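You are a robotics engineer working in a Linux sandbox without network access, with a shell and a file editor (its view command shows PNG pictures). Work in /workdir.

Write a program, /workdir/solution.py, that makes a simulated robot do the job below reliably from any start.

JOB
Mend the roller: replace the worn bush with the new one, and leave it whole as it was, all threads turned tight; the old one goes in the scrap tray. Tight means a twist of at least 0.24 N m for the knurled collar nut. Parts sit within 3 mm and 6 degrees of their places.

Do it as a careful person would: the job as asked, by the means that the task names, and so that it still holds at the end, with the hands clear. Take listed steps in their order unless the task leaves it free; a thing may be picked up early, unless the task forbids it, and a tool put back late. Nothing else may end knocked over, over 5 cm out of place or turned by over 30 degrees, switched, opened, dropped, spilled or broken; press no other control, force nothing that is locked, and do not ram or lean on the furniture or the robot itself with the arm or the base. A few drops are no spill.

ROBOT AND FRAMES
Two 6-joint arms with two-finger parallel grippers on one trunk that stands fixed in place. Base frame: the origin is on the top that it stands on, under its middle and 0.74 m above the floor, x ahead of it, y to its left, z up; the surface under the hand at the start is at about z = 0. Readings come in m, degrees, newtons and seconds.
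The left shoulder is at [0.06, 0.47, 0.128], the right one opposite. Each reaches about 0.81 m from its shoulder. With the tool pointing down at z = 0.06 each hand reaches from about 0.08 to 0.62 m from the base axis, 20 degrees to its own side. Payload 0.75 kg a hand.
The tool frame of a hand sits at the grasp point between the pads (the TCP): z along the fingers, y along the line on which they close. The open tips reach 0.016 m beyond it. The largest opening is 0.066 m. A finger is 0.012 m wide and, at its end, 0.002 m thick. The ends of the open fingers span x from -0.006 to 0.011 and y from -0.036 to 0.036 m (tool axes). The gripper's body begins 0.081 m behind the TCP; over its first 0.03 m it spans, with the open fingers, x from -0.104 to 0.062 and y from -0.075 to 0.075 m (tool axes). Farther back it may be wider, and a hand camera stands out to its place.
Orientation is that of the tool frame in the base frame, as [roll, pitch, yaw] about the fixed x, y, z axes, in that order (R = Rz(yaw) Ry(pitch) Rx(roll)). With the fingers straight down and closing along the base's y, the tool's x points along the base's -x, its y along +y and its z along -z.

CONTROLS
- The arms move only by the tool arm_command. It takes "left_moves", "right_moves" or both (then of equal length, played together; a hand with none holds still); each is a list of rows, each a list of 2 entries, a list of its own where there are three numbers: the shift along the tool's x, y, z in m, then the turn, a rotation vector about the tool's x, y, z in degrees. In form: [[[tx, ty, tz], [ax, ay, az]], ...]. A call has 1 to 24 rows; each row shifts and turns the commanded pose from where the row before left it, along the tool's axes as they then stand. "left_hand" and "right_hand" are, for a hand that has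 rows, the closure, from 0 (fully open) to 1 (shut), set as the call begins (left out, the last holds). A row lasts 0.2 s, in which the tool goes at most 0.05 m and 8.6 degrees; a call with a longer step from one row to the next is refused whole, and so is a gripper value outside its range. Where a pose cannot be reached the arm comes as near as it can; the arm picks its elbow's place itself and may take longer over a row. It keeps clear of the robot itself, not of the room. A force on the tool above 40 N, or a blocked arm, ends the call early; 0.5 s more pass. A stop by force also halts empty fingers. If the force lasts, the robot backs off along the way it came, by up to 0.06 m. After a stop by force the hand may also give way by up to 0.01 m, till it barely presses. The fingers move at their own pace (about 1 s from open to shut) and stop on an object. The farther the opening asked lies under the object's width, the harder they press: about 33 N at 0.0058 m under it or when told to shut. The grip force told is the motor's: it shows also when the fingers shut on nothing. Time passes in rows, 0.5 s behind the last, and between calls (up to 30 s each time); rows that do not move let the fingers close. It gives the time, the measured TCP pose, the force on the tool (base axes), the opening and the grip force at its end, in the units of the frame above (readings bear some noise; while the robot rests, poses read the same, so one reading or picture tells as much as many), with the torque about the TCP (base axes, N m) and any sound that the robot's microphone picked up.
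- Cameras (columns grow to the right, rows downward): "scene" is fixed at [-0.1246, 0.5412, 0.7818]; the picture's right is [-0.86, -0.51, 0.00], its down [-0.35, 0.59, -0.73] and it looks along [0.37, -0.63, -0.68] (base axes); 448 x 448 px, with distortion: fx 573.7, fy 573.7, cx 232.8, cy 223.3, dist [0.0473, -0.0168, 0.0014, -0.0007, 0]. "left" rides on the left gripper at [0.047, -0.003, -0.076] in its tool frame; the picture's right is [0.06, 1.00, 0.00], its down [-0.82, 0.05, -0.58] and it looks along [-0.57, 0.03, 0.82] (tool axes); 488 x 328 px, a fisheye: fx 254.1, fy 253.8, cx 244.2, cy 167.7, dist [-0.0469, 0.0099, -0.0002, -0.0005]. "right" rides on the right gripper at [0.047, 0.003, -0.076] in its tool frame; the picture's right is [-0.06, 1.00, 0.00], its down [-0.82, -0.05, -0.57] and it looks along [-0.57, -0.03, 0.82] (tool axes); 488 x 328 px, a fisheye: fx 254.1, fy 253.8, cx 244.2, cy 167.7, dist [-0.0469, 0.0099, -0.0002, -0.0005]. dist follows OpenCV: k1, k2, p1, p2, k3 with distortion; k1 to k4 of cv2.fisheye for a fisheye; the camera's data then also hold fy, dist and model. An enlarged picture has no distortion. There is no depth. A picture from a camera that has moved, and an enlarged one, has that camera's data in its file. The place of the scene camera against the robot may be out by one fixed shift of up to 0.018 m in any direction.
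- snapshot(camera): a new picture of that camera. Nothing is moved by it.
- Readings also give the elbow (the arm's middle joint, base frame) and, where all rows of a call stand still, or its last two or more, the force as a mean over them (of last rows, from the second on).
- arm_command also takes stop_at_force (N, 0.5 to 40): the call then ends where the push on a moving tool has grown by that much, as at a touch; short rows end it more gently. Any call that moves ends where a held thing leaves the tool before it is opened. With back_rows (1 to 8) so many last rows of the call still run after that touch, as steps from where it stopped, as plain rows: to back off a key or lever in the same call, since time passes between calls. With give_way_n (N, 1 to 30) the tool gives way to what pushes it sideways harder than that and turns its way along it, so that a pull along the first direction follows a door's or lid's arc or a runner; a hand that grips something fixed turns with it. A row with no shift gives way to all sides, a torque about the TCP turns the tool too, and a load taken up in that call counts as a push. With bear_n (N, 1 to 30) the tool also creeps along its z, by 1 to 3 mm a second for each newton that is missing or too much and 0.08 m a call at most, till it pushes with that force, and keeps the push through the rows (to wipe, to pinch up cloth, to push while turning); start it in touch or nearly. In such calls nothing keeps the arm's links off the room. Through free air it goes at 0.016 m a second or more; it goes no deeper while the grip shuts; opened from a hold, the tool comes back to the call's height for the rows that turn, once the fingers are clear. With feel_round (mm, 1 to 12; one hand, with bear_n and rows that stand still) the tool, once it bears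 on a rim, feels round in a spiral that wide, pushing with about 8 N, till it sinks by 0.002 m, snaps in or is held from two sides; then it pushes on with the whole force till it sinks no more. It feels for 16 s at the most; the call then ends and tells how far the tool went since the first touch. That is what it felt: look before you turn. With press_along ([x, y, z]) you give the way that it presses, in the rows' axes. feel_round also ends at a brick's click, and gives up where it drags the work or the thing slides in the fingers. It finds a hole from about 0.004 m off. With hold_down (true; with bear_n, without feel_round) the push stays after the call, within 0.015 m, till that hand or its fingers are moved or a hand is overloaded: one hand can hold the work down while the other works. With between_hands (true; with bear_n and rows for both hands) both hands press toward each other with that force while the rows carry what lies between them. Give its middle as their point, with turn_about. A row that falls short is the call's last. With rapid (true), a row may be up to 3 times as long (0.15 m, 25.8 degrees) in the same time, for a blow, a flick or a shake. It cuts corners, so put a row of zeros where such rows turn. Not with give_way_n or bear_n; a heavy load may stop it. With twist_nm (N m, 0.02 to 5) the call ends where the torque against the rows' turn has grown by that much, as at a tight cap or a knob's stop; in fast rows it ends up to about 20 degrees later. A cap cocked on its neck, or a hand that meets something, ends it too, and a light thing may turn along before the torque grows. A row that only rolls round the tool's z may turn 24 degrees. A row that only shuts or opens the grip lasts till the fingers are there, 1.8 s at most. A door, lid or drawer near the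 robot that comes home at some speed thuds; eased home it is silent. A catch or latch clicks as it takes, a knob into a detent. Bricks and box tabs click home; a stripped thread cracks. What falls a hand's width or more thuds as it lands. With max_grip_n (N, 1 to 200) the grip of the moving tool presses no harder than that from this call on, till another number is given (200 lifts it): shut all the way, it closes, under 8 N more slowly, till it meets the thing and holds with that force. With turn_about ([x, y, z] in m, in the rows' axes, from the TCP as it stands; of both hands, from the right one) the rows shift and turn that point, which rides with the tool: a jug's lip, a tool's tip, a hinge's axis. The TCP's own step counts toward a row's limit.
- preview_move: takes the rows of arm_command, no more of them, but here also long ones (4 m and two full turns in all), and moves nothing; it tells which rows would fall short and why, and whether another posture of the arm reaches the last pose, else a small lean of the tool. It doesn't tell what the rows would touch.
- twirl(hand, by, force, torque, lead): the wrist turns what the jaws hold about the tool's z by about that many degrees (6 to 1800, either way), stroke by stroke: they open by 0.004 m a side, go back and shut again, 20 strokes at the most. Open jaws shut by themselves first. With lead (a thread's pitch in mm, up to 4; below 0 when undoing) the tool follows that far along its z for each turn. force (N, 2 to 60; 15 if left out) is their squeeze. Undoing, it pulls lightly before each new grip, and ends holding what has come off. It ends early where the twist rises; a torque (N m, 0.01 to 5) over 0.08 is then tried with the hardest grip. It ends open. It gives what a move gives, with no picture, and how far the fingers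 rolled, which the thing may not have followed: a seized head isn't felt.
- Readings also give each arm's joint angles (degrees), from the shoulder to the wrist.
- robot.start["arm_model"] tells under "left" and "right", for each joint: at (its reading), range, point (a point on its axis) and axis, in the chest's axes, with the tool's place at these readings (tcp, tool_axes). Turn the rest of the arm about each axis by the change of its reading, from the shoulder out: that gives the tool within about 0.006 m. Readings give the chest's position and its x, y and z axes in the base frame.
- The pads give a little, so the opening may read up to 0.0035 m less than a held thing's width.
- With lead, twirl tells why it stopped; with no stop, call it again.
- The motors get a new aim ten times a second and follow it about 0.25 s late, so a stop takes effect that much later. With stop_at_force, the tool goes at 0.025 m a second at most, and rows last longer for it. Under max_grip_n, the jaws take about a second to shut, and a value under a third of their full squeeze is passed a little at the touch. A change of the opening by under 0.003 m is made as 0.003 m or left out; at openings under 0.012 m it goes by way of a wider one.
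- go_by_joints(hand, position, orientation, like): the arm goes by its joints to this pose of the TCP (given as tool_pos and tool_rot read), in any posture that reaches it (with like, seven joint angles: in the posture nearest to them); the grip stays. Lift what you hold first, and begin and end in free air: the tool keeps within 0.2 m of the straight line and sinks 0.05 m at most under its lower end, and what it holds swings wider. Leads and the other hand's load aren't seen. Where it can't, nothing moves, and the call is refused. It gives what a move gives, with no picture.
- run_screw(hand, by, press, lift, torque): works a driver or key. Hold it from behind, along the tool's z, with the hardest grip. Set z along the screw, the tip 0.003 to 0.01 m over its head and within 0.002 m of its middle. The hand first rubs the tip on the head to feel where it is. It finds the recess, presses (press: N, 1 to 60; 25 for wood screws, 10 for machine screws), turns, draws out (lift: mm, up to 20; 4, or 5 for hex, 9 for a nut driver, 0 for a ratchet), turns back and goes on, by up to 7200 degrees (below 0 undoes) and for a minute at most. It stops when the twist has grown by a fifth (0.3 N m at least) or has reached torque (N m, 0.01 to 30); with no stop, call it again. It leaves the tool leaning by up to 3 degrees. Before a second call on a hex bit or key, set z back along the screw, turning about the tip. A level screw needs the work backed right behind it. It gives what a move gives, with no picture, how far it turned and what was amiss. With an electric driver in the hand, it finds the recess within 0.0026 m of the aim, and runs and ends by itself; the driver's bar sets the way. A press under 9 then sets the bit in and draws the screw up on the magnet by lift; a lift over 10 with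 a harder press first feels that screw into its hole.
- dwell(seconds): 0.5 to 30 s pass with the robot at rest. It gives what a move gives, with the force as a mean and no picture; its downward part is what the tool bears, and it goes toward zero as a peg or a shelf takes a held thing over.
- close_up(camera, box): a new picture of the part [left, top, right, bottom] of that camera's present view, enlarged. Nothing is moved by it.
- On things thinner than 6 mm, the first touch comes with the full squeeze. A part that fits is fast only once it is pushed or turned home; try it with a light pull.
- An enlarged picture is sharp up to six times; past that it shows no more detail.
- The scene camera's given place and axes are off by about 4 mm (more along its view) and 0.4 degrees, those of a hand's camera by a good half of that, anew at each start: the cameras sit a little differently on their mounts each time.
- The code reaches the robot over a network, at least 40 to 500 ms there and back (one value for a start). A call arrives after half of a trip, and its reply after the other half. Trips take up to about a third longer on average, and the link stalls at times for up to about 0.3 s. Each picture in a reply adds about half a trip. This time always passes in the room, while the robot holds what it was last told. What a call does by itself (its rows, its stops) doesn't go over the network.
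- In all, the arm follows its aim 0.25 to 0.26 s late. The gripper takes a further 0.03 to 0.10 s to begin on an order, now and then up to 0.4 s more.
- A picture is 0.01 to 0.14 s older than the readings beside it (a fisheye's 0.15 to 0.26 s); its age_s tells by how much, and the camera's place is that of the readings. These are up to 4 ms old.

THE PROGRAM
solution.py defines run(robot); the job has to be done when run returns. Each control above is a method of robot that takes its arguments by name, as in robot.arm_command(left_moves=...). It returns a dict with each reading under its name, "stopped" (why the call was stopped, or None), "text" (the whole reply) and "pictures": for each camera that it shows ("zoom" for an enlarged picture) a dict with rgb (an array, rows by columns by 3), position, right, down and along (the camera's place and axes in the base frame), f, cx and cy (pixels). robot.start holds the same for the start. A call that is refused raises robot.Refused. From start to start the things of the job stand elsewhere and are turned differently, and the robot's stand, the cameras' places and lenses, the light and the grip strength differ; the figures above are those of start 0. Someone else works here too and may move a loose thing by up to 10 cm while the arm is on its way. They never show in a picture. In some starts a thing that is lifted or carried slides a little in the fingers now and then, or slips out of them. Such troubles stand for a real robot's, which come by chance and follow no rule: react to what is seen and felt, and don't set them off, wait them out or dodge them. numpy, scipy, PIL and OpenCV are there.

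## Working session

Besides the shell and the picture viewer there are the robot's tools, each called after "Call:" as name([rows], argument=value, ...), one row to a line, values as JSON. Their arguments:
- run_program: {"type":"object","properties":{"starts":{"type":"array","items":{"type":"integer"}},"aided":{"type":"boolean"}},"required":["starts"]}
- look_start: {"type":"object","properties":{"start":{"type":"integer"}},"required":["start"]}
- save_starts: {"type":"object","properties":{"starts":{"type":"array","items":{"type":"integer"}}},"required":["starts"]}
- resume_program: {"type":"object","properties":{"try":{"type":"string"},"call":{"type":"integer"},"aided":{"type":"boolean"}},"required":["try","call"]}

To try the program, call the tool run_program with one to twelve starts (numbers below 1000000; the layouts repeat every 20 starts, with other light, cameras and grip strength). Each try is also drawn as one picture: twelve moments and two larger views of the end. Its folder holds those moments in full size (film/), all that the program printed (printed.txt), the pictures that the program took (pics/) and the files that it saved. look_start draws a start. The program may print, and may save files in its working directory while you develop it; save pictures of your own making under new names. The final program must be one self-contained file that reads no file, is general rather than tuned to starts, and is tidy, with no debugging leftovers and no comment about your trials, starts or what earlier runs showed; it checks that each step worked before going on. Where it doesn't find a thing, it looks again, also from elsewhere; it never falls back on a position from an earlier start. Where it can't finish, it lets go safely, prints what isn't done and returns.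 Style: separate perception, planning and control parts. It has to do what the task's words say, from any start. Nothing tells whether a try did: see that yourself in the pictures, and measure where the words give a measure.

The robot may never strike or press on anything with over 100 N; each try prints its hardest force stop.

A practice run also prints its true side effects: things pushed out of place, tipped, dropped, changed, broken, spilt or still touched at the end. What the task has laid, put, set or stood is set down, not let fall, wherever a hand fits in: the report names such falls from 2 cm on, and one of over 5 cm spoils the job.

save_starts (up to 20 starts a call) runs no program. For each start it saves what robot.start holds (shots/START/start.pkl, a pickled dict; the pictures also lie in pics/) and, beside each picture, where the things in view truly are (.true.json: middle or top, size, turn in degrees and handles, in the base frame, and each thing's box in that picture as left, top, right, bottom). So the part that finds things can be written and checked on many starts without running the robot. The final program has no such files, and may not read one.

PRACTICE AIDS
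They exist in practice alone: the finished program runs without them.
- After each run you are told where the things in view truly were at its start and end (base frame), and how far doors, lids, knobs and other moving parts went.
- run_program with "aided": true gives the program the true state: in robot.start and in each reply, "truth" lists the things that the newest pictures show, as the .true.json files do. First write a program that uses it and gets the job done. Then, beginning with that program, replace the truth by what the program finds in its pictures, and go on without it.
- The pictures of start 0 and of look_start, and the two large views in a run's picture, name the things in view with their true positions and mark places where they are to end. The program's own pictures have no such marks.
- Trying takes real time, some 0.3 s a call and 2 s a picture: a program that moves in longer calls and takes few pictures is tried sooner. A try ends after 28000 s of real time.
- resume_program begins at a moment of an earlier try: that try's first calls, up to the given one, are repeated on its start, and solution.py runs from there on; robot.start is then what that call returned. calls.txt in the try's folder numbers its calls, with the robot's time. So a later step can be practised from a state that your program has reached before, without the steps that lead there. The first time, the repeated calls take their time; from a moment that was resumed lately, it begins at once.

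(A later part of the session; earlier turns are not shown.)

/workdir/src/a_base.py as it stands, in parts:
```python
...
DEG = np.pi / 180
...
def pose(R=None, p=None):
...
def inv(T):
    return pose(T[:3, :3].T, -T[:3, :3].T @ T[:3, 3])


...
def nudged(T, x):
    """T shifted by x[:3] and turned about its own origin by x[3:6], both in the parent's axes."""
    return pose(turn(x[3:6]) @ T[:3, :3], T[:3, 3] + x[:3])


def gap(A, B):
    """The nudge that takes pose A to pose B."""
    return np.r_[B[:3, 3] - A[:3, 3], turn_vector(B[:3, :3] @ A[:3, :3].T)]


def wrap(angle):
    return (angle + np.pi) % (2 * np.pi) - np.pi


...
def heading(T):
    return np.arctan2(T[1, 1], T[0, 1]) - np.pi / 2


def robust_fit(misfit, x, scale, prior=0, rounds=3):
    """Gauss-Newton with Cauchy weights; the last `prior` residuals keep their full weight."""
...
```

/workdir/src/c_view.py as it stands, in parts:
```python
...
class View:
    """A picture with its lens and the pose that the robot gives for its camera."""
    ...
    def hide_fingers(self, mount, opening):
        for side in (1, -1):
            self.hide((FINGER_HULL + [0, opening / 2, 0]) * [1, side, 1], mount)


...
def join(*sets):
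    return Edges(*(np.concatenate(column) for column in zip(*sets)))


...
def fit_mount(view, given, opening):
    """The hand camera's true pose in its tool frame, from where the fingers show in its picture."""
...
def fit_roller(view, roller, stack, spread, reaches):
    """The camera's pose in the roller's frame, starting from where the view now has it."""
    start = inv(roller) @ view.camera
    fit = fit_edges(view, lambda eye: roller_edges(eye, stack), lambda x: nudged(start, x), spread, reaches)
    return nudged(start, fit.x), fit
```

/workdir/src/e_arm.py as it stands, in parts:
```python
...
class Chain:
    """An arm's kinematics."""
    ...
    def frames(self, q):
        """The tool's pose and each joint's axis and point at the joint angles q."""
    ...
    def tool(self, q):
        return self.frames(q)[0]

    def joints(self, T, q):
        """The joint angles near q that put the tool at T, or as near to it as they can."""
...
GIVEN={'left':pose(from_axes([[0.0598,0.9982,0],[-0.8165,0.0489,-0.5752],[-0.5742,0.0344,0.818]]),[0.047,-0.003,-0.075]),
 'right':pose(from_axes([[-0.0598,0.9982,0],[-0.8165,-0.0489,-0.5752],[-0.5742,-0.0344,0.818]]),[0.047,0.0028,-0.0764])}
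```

```bash
cd /workdir; ls -d runs/*; cat > dev/t5.py <<'E'
import sys,time,json,pickle,glob;sys.path.insert(0,'dev')
exec(''.join(open(f).read() for f in sorted(glob.glob('src/[abce]_*.py'))))
np.set_printoptions(suppress=True,precision=2,linewidth=200)
ST=[(.025,.08),(.018,.105),(.009,.121)]
allr=[]
for d in sorted(glob.glob('runs/008_*')):
    i=int(d.split('start')[1]);st,log=pickle.load(open(d+'/log.pkl','rb'))
    tr=[t for t in json.load(open(f'shots/{i}/pics/000_scene.true.json'))['things'] if t['name']=='steel sleeve'][0]['centre']
    roller=pose(p=[*tr[:2],0]);print(d);M={};last={};rec=[]
    for l in log:
        h=l['side'];v=View(l['pic']);o=l['r'][h+'_opening']
        m,sh=fit_mount(v,GIVEN[h],o);M.setdefault(h,m);v.hide_fingers(M[h],o)
        rd=v.given@inv(GIVEN[h]);v.camera=nudged(rd,last.get(h,np.zeros(6)))@M[h]
        c,f=fit_roller(v,roller,ST,[.008]*3+[3*DEG]*3,(30,20,14,8,5,3,2) if h not in last else (12,8,5,3,2))
        g=gap(rd,roller@c@inv(M[h]));last[h]=g
        print(h[0],rd[:3,3],round(np.degrees(wrap(heading(rd)))),'dp',g[:3]*1000,'dr',g[3:]/DEG,round(f.share,2),f.count,'mount',gap(GIVEN[h],m)[:3]*1000,round(sh,2))
        rec.append((h,rd,np.radians(l['r'][h+'_joint angles']),c,f,M[h]))
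    allr.append((st,roller,rec))
pickle.dump([(s,r,[(h,rd,q,c,tuple(f),m) for h,rd,q,c,f,m in rec]) for s,r,rec in allr],open('dev/cal.pkl','wb'))
E
python3 dev/t5.py
```

```text
runs/002_start1
runs/003_start19
runs/004_start19
runs/005_start19
runs/006_start19
runs/006_start3
runs/007_start19
runs/008_start3
runs/008_start4
runs/008_start5
runs/008_start6
runs/008_start3
l [0.21 0.16 0.26] 0 dp [-5.27 -2.62  3.07] dr [-1.81  1.54  5.15] 0.92 277 mount [ 0.74  0.8  -1.21] 0.91
l [0.23 0.11 0.2 ] 0 dp [-5.31 -2.09  2.67] dr [-2.01  1.55  5.38] 0.89 219 mount [ 0.74  0.85 -1.18] 0.78
l [0.23 0.11 0.2 ] -70 dp [-6.62 -2.96  2.25] dr [-1.93  1.33  5.42] 0.84 157 mount [ 0.75  0.78 -1.2 ] 0.94
l [0.23 0.11 0.2 ] -140 dp [-6.99 -3.06  2.72] dr [-1.71  1.29  5.36] 0.81 149 mount [ 0.76  0.85 -1.14] 0.94
l [0.23 0.11 0.2 ] 120 dp [-7.9  -3.97  1.97] dr [-1.3   1.    5.51] 0.75 178 mount [ 0.73  0.7  -1.09] 0.69
l [0.23 0.11 0.2 ] 120 dp [-7.77 -3.98  1.8 ] dr [-1.28  0.95  5.51] 0.77 184 mount [ 0.73  0.73 -1.11] 0.68
l [0.23 0.11 0.2 ] 119 dp [-8.07 -4.37  1.46] dr [-1.21  0.86  5.5 ] 0.77 183 mount [ 0.72  0.72 -1.12] 0.7
l [0.22 0.11 0.2 ] 119 dp [-7.86 -4.08  1.61] dr [-1.34  0.96  5.55] 0.77 179 mount [ 0.72  0.71 -1.08] 0.7
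l [0.22 0.11 0.2 ] 119 dp [-9.45 -5.41  0.92] dr [-0.92  0.57  5.58] 0.74 170 mount [ 0.72  0.7  -1.07] 0.68
l [0.12 0.17 0.19] 90 dp [-9.37 -3.24  2.18] dr [-2.1   2.49  5.37] 0.88 116 mount [ 0.75  0.73 -1.12] 0.71
l [0.12 0.17 0.19] 90 dp [-9.17 -2.97  2.5 ] dr [-2.19  2.57  5.38] 0.86 115 mount [ 0.74  0.7  -1.11] 0.76
l [0.12 0.16 0.19] 90 dp [-9.19 -3.05  2.57] dr [-2.23  2.6   5.44] 0.87 117 mount [ 0.74  0.71 -1.1 ] 0.75
l [0.12 0.16 0.2 ] 90 dp [-9.   -2.79  2.53] dr [-2.28  2.67  5.37] 0.88 118 mount [ 0.74  0.71 -1.11] 0.76
r [ 0.23 -0.05  0.26] 60 dp [-7.73 -3.94  7.49] dr [ 5.02  6.03 -2.24] 0.82 137 mount [ 0.89 -0.39 -3.3 ] 0.94
r [ 0.23 -0.05  0.19] 90 dp [-9.17 -1.82  6.9 ] dr [ 5.08  5.87 -3.68] 0.68 150 mount [ 0.87 -0.38 -3.12] 0.93
r [ 0.23 -0.05  0.12] 70 dp [-9.56 -4.12  9.12] dr [ 4.64  5.95 -5.35] 0.67 94 mount [ 0.9  -0.38 -3.29] 0.9
r [ 0.23 -0.1   0.2 ] 20 dp [-9.49 -1.62  6.04] dr [ 5.14  5.53 -4.3 ] 0.73 99 mount [ 0.9  -0.43 -3.21] 0.78
r [ 0.23 -0.2   0.2 ] 70 dp [-10.82  -6.61   7.81] dr [ 6.02  5.44 -4.46] 0.57 88 mount [ 0.92 -0.41 -3.23] 0.93
r [ 0.18 -0.15  0.12] 90 dp [-12.08  -6.52  -1.69] dr [ 6.04  5.97 -6.13] 0.6 108 mount [ 0.9  -0.39 -3.22] 0.9
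runs/008_start4
l [0.16 0.19 0.26] 0 dp [-8.36 -4.93  3.26] dr [-3.3   2.59  4.18] 0.86 260 mount [-3.3   3.37  0.47] 0.84
l [0.18 0.15 0.2 ] 0 dp [-8.44 -4.86  3.04] dr [-3.39  2.33  4.77] 0.8 183 mount [-3.3   3.41  0.38] 0.7
l [0.18 0.14 0.2 ] -70 dp [-8.67 -5.12  3.16] dr [-3.77  2.48  4.76] 0.78 125 mount [-3.32  3.38  0.34] 0.84
l [0.18 0.14 0.2 ] -140 dp [-9.32 -5.35  3.48] dr [-3.74  2.64  4.84] 0.88 136 mount [-3.3   3.37  0.41] 0.9
l [0.18 0.14 0.2 ] 115 dp [-10.79  -5.11   2.9 ] dr [-3.14  2.31  4.96] 0.73 151 mount [-3.31  3.31  0.14] 0.64
l [0.18 0.14 0.2 ] 115 dp [-10.72  -5.01   2.39] dr [-3.07  2.34  4.95] 0.77 158 mount [-3.3   3.28  0.03] 0.69
l [0.18 0.14 0.2 ] 114 dp [-10.84  -4.95   2.58] dr [-3.13  2.34  4.94] 0.73 148 mount [-3.3  3.3  0.1] 0.68
l [0.17 0.14 0.2 ] 114 dp [-10.8   -4.9    2.52] dr [-3.12  2.4   4.92] 0.77 157 mount [-3.29  3.28  0.09] 0.69
l [0.17 0.14 0.2 ] 113 dp [-10.7   -5.28   2.6 ] dr [-3.1   2.3   4.94] 0.71 143 mount [-3.29  3.29  0.15] 0.69
l [0.09 0.19 0.2 ] 89 dp [-12.74  -2.48   1.83] dr [-2.64  4.19  4.47] 0.91 126 mount [-3.26  3.4   0.12] 0.6
l [0.09 0.19 0.2 ] 89 dp [-12.42  -2.06   2.21] dr [-2.73  4.3   4.46] 0.9 123 mount [-3.26  3.42  0.18] 0.6
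l [0.09 0.19 0.2 ] 89 dp [-11.85  -1.92   2.47] dr [-2.77  4.44  4.47] 0.88 121 mount [-3.28  3.38  0.17] 0.64
l [0.09 0.19 0.2 ] 89 dp [-12.49  -2.55   2.08] dr [-2.67  4.35  4.47] 0.92 126 mount [-3.27  3.43  0.2 ] 0.6
r [ 0.18 -0.05  0.26] 60 dp [ 0.25 -2.79 -0.75] dr [ 0.95  0.12 -0.18] 0.68 97 mount [-0.2  -1.37  2.18] 0.81
r [ 0.18 -0.05  0.19] 90 dp [-2.1  -5.56 -3.97] dr [ 1.6  -0.45 -0.32] 0.71 172 mount [-0.23 -1.31  2.23] 0.91
r [ 0.18 -0.05  0.12] 70 dp [-1.95 -7.99 -1.61] dr [ 1.06 -0.24 -0.1 ] 0.62 84 mount [-0.2  -1.31  2.23] 0.93
r [ 0.18 -0.1   0.2 ] 20 dp [-2.6  -9.98  0.49] dr [ 1.3  -0.62 -0.67] 0.77 72 mount [-0.2  -1.34  2.21] 0.93
r [ 0.18 -0.2   0.2 ] 70 dp [ -4.9  -14.4   -3.31] dr [ 1.4  -0.82 -0.55] 0.64 89 mount [-0.24 -1.33  2.22] 0.93
r [ 0.13 -0.15  0.12] 90 dp [ -5.78  -9.84 -13.24] dr [ 2.56 -0.53 -0.8 ] 0.62 99 mount [-0.22 -1.33  2.23] 0.89
runs/008_start5
l [0.27 0.19 0.26] 0 dp [ 3.07 -0.88 -0.95] dr [ 1.53 -2.01 -1.38] 0.92 231 mount [1.34 1.69 0.85] 0.97
l [0.28 0.14 0.2 ] 0 dp [ 2.69 -0.44 -1.44] dr [ 1.34 -2.17 -1.73] 0.84 167 mount [1.34 1.73 0.83] 0.9
l [0.29 0.14 0.2 ] -70 dp [ 0.36 -1.12 -1.81] dr [ 1.42 -2.46 -1.68] 0.82 136 mount [1.35 1.68 0.89] 0.95
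l [0.29 0.14 0.2 ] -140 dp [ 1.37 -1.2  -1.53] dr [ 1.66 -2.06 -1.77] 0.88 174 mount [1.33 1.7  0.92] 0.95
l [0.29 0.14 0.2 ] 40 dp [ 2.43 -0.15 -1.28] dr [ 1.42 -2.2  -1.78] 0.84 188 mount [1.37 1.7  0.87] 0.71
l [0.28 0.14 0.16] 0 dp [ 2.54 -0.1  -1.55] dr [ 1.26 -2.02 -2.07] 0.87 144 mount [1.35 1.74 0.79] 0.81
l [0.18 0.24 0.16] 0 dp [ 2.47 -0.6  -0.52] dr [ 1.31 -2.36 -2.25] 0.9 158 mount [1.34 1.71 0.84] 0.88
l [0.13 0.29 0.1 ] 0 dp [ 3.65 -0.74  0.5 ] dr [ 1.15 -1.75 -2.36] 0.89 111 mount [1.36 1.65 0.86] 0.93
l [0.13 0.29 0.2 ] 0 dp [ 2.97 -0.78  0.7 ] dr [ 1.2  -2.43 -1.74] 0.83 147 mount [1.36 1.65 0.81] 0.94
l [0.29 0.29 0.2 ] -30 dp [2.63 0.59 0.02] dr [ 2.   -1.58 -1.87] 0.9 206 mount [1.33 1.72 0.82] 0.89
l [0.3  0.04 0.2 ] 60 dp [ 2.44 -3.88 -2.6 ] dr [ 1.69 -2.06 -1.28] 0.77 127 mount [1.33 1.7  0.79] 0.85
l [0.31 0.01 0.12] 60 dp [ 1.82 -1.97 -2.53] dr [ 1.48 -2.26 -1.63] 0.79 103 mount [1.35 1.7  0.81] 0.93
l [0.31 0.04 0.2 ] 0 dp [ 1.29 -2.22 -0.91] dr [ 1.13 -2.12 -1.31] 0.89 131 mount [1.35 1.7  0.91] 0.97
r [ 0.28 -0.05  0.26] 60 dp [ 2.3  -4.96  4.48] dr [-1.3  -1.17  2.05] 0.75 100 mount [-0.24  0.49  3.7 ] 0.91
r [ 0.29 -0.05  0.19] 90 dp [ 3.05 -7.85 -2.38] dr [-0.54 -1.46  2.73] 0.7 167 mount [-0.25  0.42  3.69] 1.0
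r [ 0.28 -0.05  0.12] 70 dp [ 3.77 -9.59 -1.12] dr [-0.84 -1.3   3.55] 0.67 82 mount [-0.24  0.47  3.67] 0.97
r [ 0.28 -0.1   0.2 ] 20 dp [  2.5  -12.34   0.6 ] dr [-0.47 -1.88  2.51] 0.84 64 mount [-0.26  0.42  3.69] 0.99
r [ 0.28 -0.2   0.2 ] 70 dp [  2.81 -16.85  -4.72] dr [-0.61 -1.46  3.08] 0.76 112 mount [-0.23  0.44  3.67] 0.99
r [ 0.23 -0.15  0.13] 90 dp [  0.59 -12.48 -10.67] dr [ 0.45 -1.77  3.17] 0.67 106 mount [-0.24  0.46  3.69] 0.97
runs/008_start6
l [0.26 0.09 0.26] 0 dp [-1.95 -5.15  0.32] dr [-1.82 -0.11 -0.64] 0.86 243 mount [-1.38 -0.18  1.68] 0.99
l [0.28 0.05 0.2 ] 0 dp [-3.03 -4.08  0.32] dr [-2.03 -0.28 -0.6 ] 0.75 150 mount [-1.34 -0.25  1.57] 0.86
l [0.28 0.05 0.2 ] -70 dp [-3.98 -4.84 -0.33] dr [-2.03 -0.46 -0.54] 0.79 125 mount [-1.37 -0.23  1.66] 0.96
l [0.29 0.04 0.2 ] -140 dp [-3.81 -5.08  0.2 ] dr [-1.89 -0.28 -0.59] 0.89 168 mount [-1.36 -0.17  1.67] 0.88
l [0.28 0.04 0.2 ] 123 dp [-5.45 -4.54 -0.42] dr [-1.57 -0.81 -0.37] 0.78 166 mount [-1.4  -0.22  1.58] 0.7
l [0.27 0.04 0.19] 120 dp [-5.37 -4.36 -0.34] dr [-1.71 -0.55 -0.5 ] 0.72 141 mount [-1.4  -0.25  1.57] 0.7
l [0.27 0.04 0.19] 120 dp [-5.65 -4.11 -0.58] dr [-1.77 -0.6  -0.47] 0.72 143 mount [-1.39 -0.25  1.57] 0.71
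l [0.27 0.04 0.19] 120 dp [-4.74 -4.01 -0.33] dr [-1.79 -0.42 -0.47] 0.73 143 mount [-1.4  -0.25  1.58] 0.71
l [0.27 0.04 0.19] 119 dp [-4.9  -3.98 -0.21] dr [-1.8  -0.41 -0.47] 0.7 141 mount [-1.39 -0.26  1.59] 0.72
l [0.15 0.11 0.18] 90 dp [-8.66 -4.79 -1.06] dr [-0.94  0.38 -1.05] 0.81 116 mount [-1.37 -0.22  1.66] 0.71
l [0.15 0.11 0.18] 90 dp [-8.55 -4.63 -0.95] dr [-0.98  0.42 -1.04] 0.83 118 mount [-1.39 -0.22  1.67] 0.74
l [0.15 0.11 0.18] 90 dp [-8.51 -4.26 -1.28] dr [-0.92  0.4  -1.04] 0.81 116 mount [-1.37 -0.2   1.64] 0.74
l [0.15 0.11 0.18] 90 dp [-8.26 -4.39 -1.08] dr [-1.01  0.45 -1.08] 0.85 121 mount [-1.37 -0.2   1.66] 0.72
r [ 0.28 -0.05  0.26] 60 dp [ 0.54 -3.76  3.14] dr [1.05 1.73 2.29] 0.79 139 mount [-0.25  2.1  -0.34] 0.89
r [ 0.29 -0.05  0.19] 90 dp [-1.35 -2.79  3.53] dr [0.99 1.65 1.86] 0.79 175 mount [-0.25  2.07 -0.32] 0.96
r [ 0.28 -0.05  0.12] 70 dp [-0.89 -0.29  3.2 ] dr [0.75 1.57 1.64] 0.72 106 mount [-0.26  2.11 -0.38] 0.94
r [ 0.29 -0.1   0.2 ] 20 dp [-1.18 -2.98  2.76] dr [1.05 1.34 1.75] 0.79 116 mount [-0.3   2.11 -0.36] 0.75
r [ 0.28 -0.2   0.2 ] 70 dp [-1.12 -2.69  4.8 ] dr [1.04 1.61 1.72] 0.71 110 mount [-0.23  2.07 -0.35] 0.99
r [ 0.23 -0.15  0.12] 90 dp [-0.81 -0.22  2.7 ] dr [0.81 1.64 1.61] 0.78 135 mount [-0.23  2.04 -0.33] 0.99
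```

```bash
cd /workdir; cat > dev/t6.py <<'E'
import sys,time,json,pickle,glob;sys.path.insert(0,'dev')
exec(''.join(open(f).read() for f in sorted(glob.glob('src/[abce]_*.py'))))
np.set_printoptions(suppress=True,precision=2,linewidth=200)
allr=pickle.load(open('dev/cal.pkl','rb'))
def lever(ch,q):
    T,ax,pt=ch.frames(q)
    masses=[(pt[1]+pt[2])/2,(pt[2]+pt[4])/2,(pt[4]+T[:3,3])/2];m=[0.8,0.9,1.0];first=[1,2,4]
    tau=np.zeros(6)
    for j in range(6):
        for c,mm,f in zip(masses,m,first):
            if j<=f+ (1 if f>1 else 0): tau[j]+=ax[j]@np.cross(c-pt[j],[0,0,-9.81*mm])
    return tau
for st,roller,rec in allr:
  for side in ('left','right'):
    ch=Chain(st,side);R=[r for r in rec if r[0]==side]
    qs=[ch.joints(r[1],r[2][ch.live]) for r in R];taus=[lever(ch,q) for q in qs]
    for name,sp in (('joints',[3*DEG]*6+[1e-6]*3+[1e-6]*6+[.0005]*3+[.2*DEG]*3),('+flex',[3*DEG]*6+[.3*DEG]*3+[1e-6]*6+[.0005]*3+[.2*DEG]*3),('+base',[3*DEG]*6+[.3*DEG]*3+[.003]*3+[.5*DEG]*3+[.0005]*3+[.2*DEG]*3)):
        sp=np.array(sp)
        def errs(x):
            out=[]
            for r,q,tau in zip(R,qs,taus):
                d=x[:6].copy();d[[1,2,4]]+=x[6:9]*tau[[1,2,4]]
                T=pose(p=ch.points[1])@nudged(np.eye(4),x[9:15])@pose(p=-ch.points[1])@ch.tool(q+d)@nudged(r[5],x[15:21])
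                out.append(gap(r[3],inv(roller)@T))
            return out
        def f(x):
            out=[]
            for r,e in zip(R,errs(x)):
                cov=np.linalg.inv(r[4][3])+np.diag([.0003**2]*3+[(.08*DEG)**2]*3);out.append(np.linalg.solve(np.linalg.cholesky(cov),e))
            return np.concatenate(out+[x/sp])
        x,_=robust_fit(f,np.zeros(21),2.0,prior=21,rounds=4)
        e=np.array(errs(x));print(side,name,'rms mm',e[:,:3].std(0)*1000,'deg',e[:,3:].std(0)/DEG,'dq',x[:6]/DEG,'flex',x[6:9]/DEG,'base',x[9:12]*1000,x[12:15]/DEG,'m',x[15:18]*1000,x[18:]/DEG)
E
python3 dev/t6.py
```

```text
left joints rms mm [1.36 1.85 1.62] deg [0.23 0.37 0.15] dq [ 0.29 -0.58  0.58  1.7  -0.98  5.55] flex [-0.  0. -0.] base [-0.  0.  0.] [ 0. -0. -0.] m [ 0.33  0.5  -0.82] [ 0.15 -0.15 -0.09]
left +flex rms mm [1.35 1.89 1.51] deg [0.24 0.37 0.15] dq [ 0.3  -0.66  0.45  1.7  -0.96  5.56] flex [ 0.01  0.03 -0.04] base [-0.  0.  0.] [ 0. -0. -0.] m [ 0.32  0.5  -0.82] [ 0.15 -0.14 -0.09]
left +base rms mm [1.67 1.14 0.64] deg [0.22 0.33 0.08] dq [-0.6  -0.25 -0.6   1.78 -0.58  4.73] flex [ 0.04 -0.05  0.02] base [-7.29  2.24  1.18] [0.44 0.14 0.02] m [0.12 0.25 0.11] [ 0.13 -0.11 -0.06]
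right joints rms mm [1.78 2.68 3.9 ] deg [0.56 0.19 0.08] dq [-2.13 -3.21  3.73  7.   -2.87  1.54] flex [ 0. -0.  0.] base [-0. -0.  0.] [ 0.  0. -0.] m [ 0.33  0.07 -0.06] [-0.23 -0.24 -0.  ]
right +flex rms mm [2.01 2.36 3.79] deg [0.49 0.26 0.08] dq [-2.11 -4.53  4.27  7.01 -2.96  1.64] flex [ 0.16 -0.07  0.03] base [ 0. -0. -0.] [ 0.  0. -0.] m [ 0.06  0.17 -0.03] [-0.23 -0.24 -0.01]
right +base rms mm [1.18 2.36 3.83] deg [0.48 0.24 0.08] dq [-1.56 -3.67  4.12  6.73 -3.01  2.08] flex [ 0.13 -0.19  0.03] base [ 1.82 -3.76  0.38] [ 0.29  0.52 -0.04] m [ 0.03  0.22 -0.04] [-0.14 -0.2  -0.02]
left joints rms mm [0.75 1.22 1.71] deg [0.11 0.31 0.07] dq [-0.22 -1.2   1.04  3.46 -2.21  4.19] flex [-0.  0. -0.] base [-0.  0.  0.] [ 0. -0.  0.] m [-0.24  0.32 -0.53] [-0.02 -0.22 -0.06]
left +flex rms mm [0.72 1.08 2.09] deg [0.1  0.31 0.07] dq [-0.2  -0.77  0.96  3.44 -2.24  4.22] flex [-0.09  0.03 -0.02] base [-0.  0.  0.] [ 0. -0.  0.] m [-0.24  0.35 -0.48] [-0.   -0.21 -0.06]
left +base rms mm [1.45 0.58 0.72] deg [0.12 0.3  0.08] dq [-1.08 -0.68  0.22  3.28 -2.3   3.34] flex [ 0.06 -0.01  0.02] base [-7.58  2.65  2.42] [0.16 0.21 0.03] m [-0.38  0.14  0.07] [-0.01 -0.19 -0.03]
right joints rms mm [2.01 2.75 4.63] deg [0.52 0.27 0.25] dq [ 0.04 -2.37  4.22  0.03 -3.49  0.45] flex [ 0. -0. -0.] base [ 0. -0. -0.] [-0. -0.  0.] m [0.02 0.11 0.02] [-0.02 -0.03 -0.01]
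right +flex rms mm [2.02 2.56 4.62] deg [0.49 0.24 0.26] dq [ 0.14 -2.97  5.08 -0.09 -3.47  0.59] flex [ 0.07 -0.18  0.02] base [ 0. -0. -0.] [-0. -0.  0.] m [-0.19  0.08  0.04] [-0.03  0.04 -0.01]
right +base rms mm [2.32 2.57 4.61] deg [0.49 0.24 0.27] dq [ 0.49 -3.11  5.   -0.13 -3.38  0.93] flex [ 0.08 -0.18  0.02] base [ 2.49 -0.66 -0.98] [-0.04  0.07  0.01] m [-0.19  0.09  0.02] [-0.03  0.05 -0.01]
left joints rms mm [1.09 1.01 0.67] deg [0.16 0.19 0.08] dq [ 0.94  0.3   0.02 -2.43 -0.31 -0.6 ] flex [-0. -0.  0.] base [-0. -0.  0.] [ 0. -0. -0.] m [ 0.48 -0.67 -0.57] [-0.02 -0.16  0.09]
left +flex rms mm [1.15 1.01 0.77] deg [0.15 0.19 0.08] dq [ 0.94  0.44  0.54 -2.43 -0.26 -0.61] flex [-0.02 -0.14  0.03] base [-0. -0.  0.] [ 0. -0. -0.] m [ 0.53 -0.6  -0.49] [ 0.01 -0.17  0.08]
left +base rms mm [0.98 0.9  0.61] deg [0.13 0.2  0.07] dq [ 0.58  0.55  0.31 -2.28 -0.55 -0.99] flex [-0.02 -0.03  0.  ] base [-1.78 -1.38  2.29] [ 0.23 -0.26 -0.02] m [ 0.08 -0.04 -0.08] [ 0.07 -0.09  0.01]
right joints rms mm [1.62 2.93 4.2 ] deg [0.56 0.23 0.25] dq [-0.13 -1.59  3.01 -1.72 -1.82 -2.75] flex [ 0. -0. -0.] base [ 0. -0. -0.] [-0. -0. -0.] m [0.08 0.17 0.09] [-0.08  0.04 -0.03]
right +flex rms mm [1.67 2.76 4.3 ] deg [0.53 0.21 0.24] dq [-0.04 -2.08  3.88 -1.82 -1.98 -2.62] flex [ 0.04 -0.15  0.  ] base [ 0. -0. -0.] [-0. -0. -0.] m [-0.05  0.11  0.09] [-0.12  0.08 -0.03]
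right +base rms mm [1.41 2.81 4.27] deg [0.54 0.21 0.24] dq [ 0.74 -2.11  3.56 -1.85 -1.82 -1.87] flex [ 0.04 -0.11  0.01] base [ 5.2  -3.35 -1.14] [-0.04  0.04  0.02] m [-0.16  0.13  0.03] [-0.15  0.06 -0.03]
left joints rms mm [1.13 2.43 0.56] deg [0.33 0.19 0.18] dq [ 0.65 -0.8   1.53  0.3  -2.43  0.1 ] flex [ 0.  0. -0.] base [-0.  0.  0.] [-0. -0. -0.] m [-0.25  0.43 -0.8 ] [ 0.11 -0.09 -0.05]
left +flex rms mm [1.13 3.07 0.79] deg [0.48 0.24 0.23] dq [ 0.63 -2.05  1.64  0.33 -2.73  0.09] flex [ 0.13  0.06 -0.02] base [-0.  0.  0.] [ 0. -0. -0.] m [-0.09  0.39 -1.43] [ 0.07 -0.12 -0.05]
left +base rms mm [0.81 0.55 0.31] deg [0.12 0.17 0.07] dq [-0.03  0.99 -0.33  0.68 -1.96 -0.5 ] flex [-0.05  0.03 -0.  ] base [-5.56  3.3   1.97] [-0.07 -0.29  0.  ] m [-0.52  0.14  0.11] [ 0.07 -0.03 -0.01]
right joints rms mm [0.86 1.07 0.89] deg [0.12 0.1  0.13] dq [-0.65 -0.32 -0.26  1.56  0.84 -2.47] flex [ 0.  0. -0.] base [-0. -0. -0.] [ 0.  0. -0.] m [-0.15 -0.19  0.15] [-0.11 -0.18  0.01]
right +flex rms mm [0.86 1.06 0.89] deg [0.12 0.11 0.13] dq [-0.65 -0.38 -0.55  1.55  0.82 -2.47] flex [ 0.01  0.08 -0.  ] base [-0. -0. -0.] [ 0.  0. -0.] m [-0.18 -0.19  0.16] [-0.12 -0.17  0.01]
right +base rms mm [0.68 0.75 1.01] deg [0.11 0.1  0.08] dq [-0.39 -0.11 -0.57  1.17  0.95 -2.26] flex [ 0.   -0.03  0.  ] base [-0.13 -1.63 -1.64] [ 0.37  0.51 -0.01] m [-0.26 -0.11  0.05] [-0.07 -0.12  0.  ]
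```

```bash
cd /workdir && ls -la . src dev runs && wc -l src/*.py && cat src/a_base.py src/b_shapes.py
```

```text
.:
total 56
drwxr-xr-x  8 agent agent  4096 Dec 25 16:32 .
drwxr-xr-x 22 root  root   4096 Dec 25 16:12 ..
drwxr-xr-x  2 agent agent  4096 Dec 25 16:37 dev
drwxr-xr-x  2 agent agent  4096 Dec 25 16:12 pics
drwxr-xr-x 13 agent agent  4096 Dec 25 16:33 runs
drwxr-xr-x 22 agent agent  4096 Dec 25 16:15 shots
-rw-r--r--  1 agent agent 21120 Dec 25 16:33 solution.py
drwxr-xr-x  2 agent agent  4096 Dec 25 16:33 src
drwxr-xr-x  3 agent agent  4096 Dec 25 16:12 start0

dev:
total 15272
drwxr-xr-x 2 agent agent    4096 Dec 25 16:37 .
drwxr-xr-x 8 agent agent    4096 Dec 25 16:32 ..
-rw-r--r-- 1 agent agent 1585419 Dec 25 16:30 a.png
-rw-r--r-- 1 agent agent    1619 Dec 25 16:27 arm.py
-rw-r--r-- 1 agent agent 1347551 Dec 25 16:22 b.png
-rw-r--r-- 1 agent agent    4779 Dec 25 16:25 ba.pkl
-rw-r--r-- 1 agent agent    4728 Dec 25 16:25 ba.py
-rw-r--r-- 1 agent agent     900 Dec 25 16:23 ba0.py
-rw-r--r-- 1 agent agent 6336295 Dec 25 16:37 cal.pkl
-rw-r--r-- 1 agent agent    3043 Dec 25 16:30 fing.py
-rw-r--r-- 1 agent agent    4450 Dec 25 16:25 geo.py
-rw-r--r-- 1 agent agent    1152 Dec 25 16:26 kin.py
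-rw-r--r-- 1 agent agent 3099727 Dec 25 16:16 m_scene_0.png
-rw-r--r-- 1 agent agent 3166979 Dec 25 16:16 m_scene_1.png
-rw-r--r-- 1 agent agent     982 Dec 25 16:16 mont.py
-rw-r--r-- 1 agent agent     761 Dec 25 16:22 sheet.py
-rw-r--r-- 1 agent agent     554 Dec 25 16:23 t1.py
-rw-r--r-- 1 agent agent    1196 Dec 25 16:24 t2.py
-rw-r--r-- 1 agent agent     681 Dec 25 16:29 t3.py
-rw-r--r-- 1 agent agent     801 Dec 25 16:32 t4.py
-rw-r--r-- 1 agent agent    1329 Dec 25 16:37 t5.py
-rw-r--r-- 1 agent agent    1852 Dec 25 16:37 t6.py
-rw-r--r-- 1 agent agent    1651 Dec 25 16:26 x1.py
-rw-r--r-- 1 agent agent     514 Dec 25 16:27 x2.py
-rw-r--r-- 1 agent agent    1283 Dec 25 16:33 x3.py

runs:
total 52
drwxr-xr-x 13 agent agent 4096 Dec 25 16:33 .
drwxr-xr-x  8 agent agent 4096 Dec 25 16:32 ..
drwxr-xr-x  3 agent agent 4096 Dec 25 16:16 002_start1
drwxr-xr-x  4 agent agent 4096 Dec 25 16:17 003_start19
drwxr-xr-x  4 agent agent 4096 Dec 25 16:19 004_start19
drwxr-xr-x  4 agent agent 4096 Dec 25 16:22 005_start19
drwxr-xr-x  4 agent agent 4096 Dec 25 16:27 006_start19
drwxr-xr-x  4 agent agent 4096 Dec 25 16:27 006_start3
drwxr-xr-x  4 agent agent 4096 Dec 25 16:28 007_start19
drwxr-xr-x  4 agent agent 4096 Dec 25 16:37 008_start3
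drwxr-xr-x  4 agent agent 4096 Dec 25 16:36 008_start4
drwxr-xr-x  4 agent agent 4096 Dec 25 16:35 008_start5
drwxr-xr-x  4 agent agent 4096 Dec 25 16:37 008_start6

src:
total 36
drwxr-xr-x 2 agent agent  4096 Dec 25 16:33 .
drwxr-xr-x 8 agent agent  4096 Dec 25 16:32 ..
-rw-r--r-- 1 agent agent  2420 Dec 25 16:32 a_base.py
-rw-r--r-- 1 agent agent  1142 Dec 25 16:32 b_shapes.py
-rw-r--r-- 1 agent agent 12359 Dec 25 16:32 c_view.py
-rw-r--r-- 1 agent agent  3916 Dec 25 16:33 e_arm.py
   91 src/a_base.py
   19 src/b_shapes.py
  245 src/c_view.py
   82 src/e_arm.py
  437 total
"""Mend the bending roller: take its stack apart, swap the bush and build it up again.

The file has four parts: known shapes, perception, planning and control; the job's steps come last.
Lengths are in metres and angles in radians; poses are 4 x 4 matrices in the robot's base frame.
"""
from collections import namedtuple

import cv2
import numpy as np
from scipy.spatial.transform import Rotation

DEG = np.pi / 180
UP = np.array([0.0, 0.0, 1.0])


class Trouble(Exception):
    """A step did not work out."""


def pose(R=None, p=None):
    T = np.eye(4)
    if R is not None:
        T[:3, :3] = R
    if p is not None:
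        T[:3, 3] = p
    return T


def inv(T):
    return pose(T[:3, :3].T, -T[:3, :3].T @ T[:3, 3])


def apply(T, points):
    return np.asarray(points, float) @ T[:3, :3].T + T[:3, 3]


def turn(vector):
    return cv2.Rodrigues(np.asarray(vector, float))[0]


def turn_vector(R):
    return Rotation.from_matrix(R).as_rotvec()


def unit(v):
    v = np.asarray(v, float)
    return v / np.maximum(np.linalg.norm(v, axis=-1, keepdims=True), 1e-12)


def from_axes(axes):
    u, _, vt = np.linalg.svd(np.array(axes, float).T)
    return u @ vt


def nudged(T, x):
    """T shifted by x[:3] and turned about its own origin by x[3:6], both in the parent's axes."""
    return pose(turn(x[3:6]) @ T[:3, :3], T[:3, 3] + x[:3])


def gap(A, B):
    """The nudge that takes pose A to pose B."""
    return np.r_[B[:3, 3] - A[:3, 3], turn_vector(B[:3, :3] @ A[:3, :3].T)]


def wrap(angle):
    return (angle + np.pi) % (2 * np.pi) - np.pi


def facing(yaw):
    """Tool axes with the fingers straight down and the hand camera looking along the heading yaw."""
    return turn(UP * yaw) @ np.diag([-1.0, 1.0, -1.0])


def heading(T):
    return np.arctan2(T[1, 1], T[0, 1]) - np.pi / 2


def robust_fit(misfit, x, scale, prior=0, rounds=3):
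    """Gauss-Newton with Cauchy weights; the last `prior` residuals keep their full weight."""
    x = np.array(x, float)
    for _ in range(rounds):
        r = misfit(x)
        J = np.array([(misfit(x + 1e-6 * e) - r) / 1e-6 for e in np.eye(len(x))]).T
        step = np.zeros(len(x))
        for _ in range(4):
            w = 1 / np.sqrt(1 + ((r + J @ step) / scale) ** 2)
            w[len(r) - prior:] = 1
            step = -np.linalg.lstsq(J * w[:, None], r * w, rcond=None)[0]
        x += step
    return x, (J * w[:, None]).T @ (J * w[:, None])


# ---------------------------------------------------------------------------------------------
# Known shapes
# ---------------------------------------------------------------------------------------------

# The roller, in a frame on the table under its pin, with y toward the big bending die.
PLATE_HALF, PLATE_Y, PLATE_RIM, PLATE_FOOT = 0.0998, (-0.0698, 0.1798), 0.0104, 0.001
DISC_Y, DISC_RADIUS, DISC_RIM = 0.0549, 0.0934, 0.0334
DIE_Y, DIE_RADIUS, DIE_RIM = 0.0948, 0.0432, 0.0725

# A finger in the tool frame, y counted from its inner face: a hull round it, and the ends of its outline's
# straight stretches (tip, heel of the tip, a point up its back, a point up its inner edge).
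FINGER_HULL = np.array([[11, -1, 18], [-3, -1, 18], [11, 3, 18], [21, 0, -35], [21, 45, -35], [22, 60, -60],
                        [-30, 2, -80], [20, -1, -80], [-30, 60, -80]]) / 1000
FINGER_CORNERS = np.array([[8.9, 0.2, 16.2], [-1.5, 0.2, 16.2], [15.5, 18.2, -20], [-19.7, 4.7, -40]]) / 1000

# Colour changes across an edge, as weights on red, green and blue.
ANY, BRIGHTER, LESS_RED, WARMER = (0, 0, 0), (0.5, 0.5, 0), (-1, 1, 0), (1, 0, -1)
```

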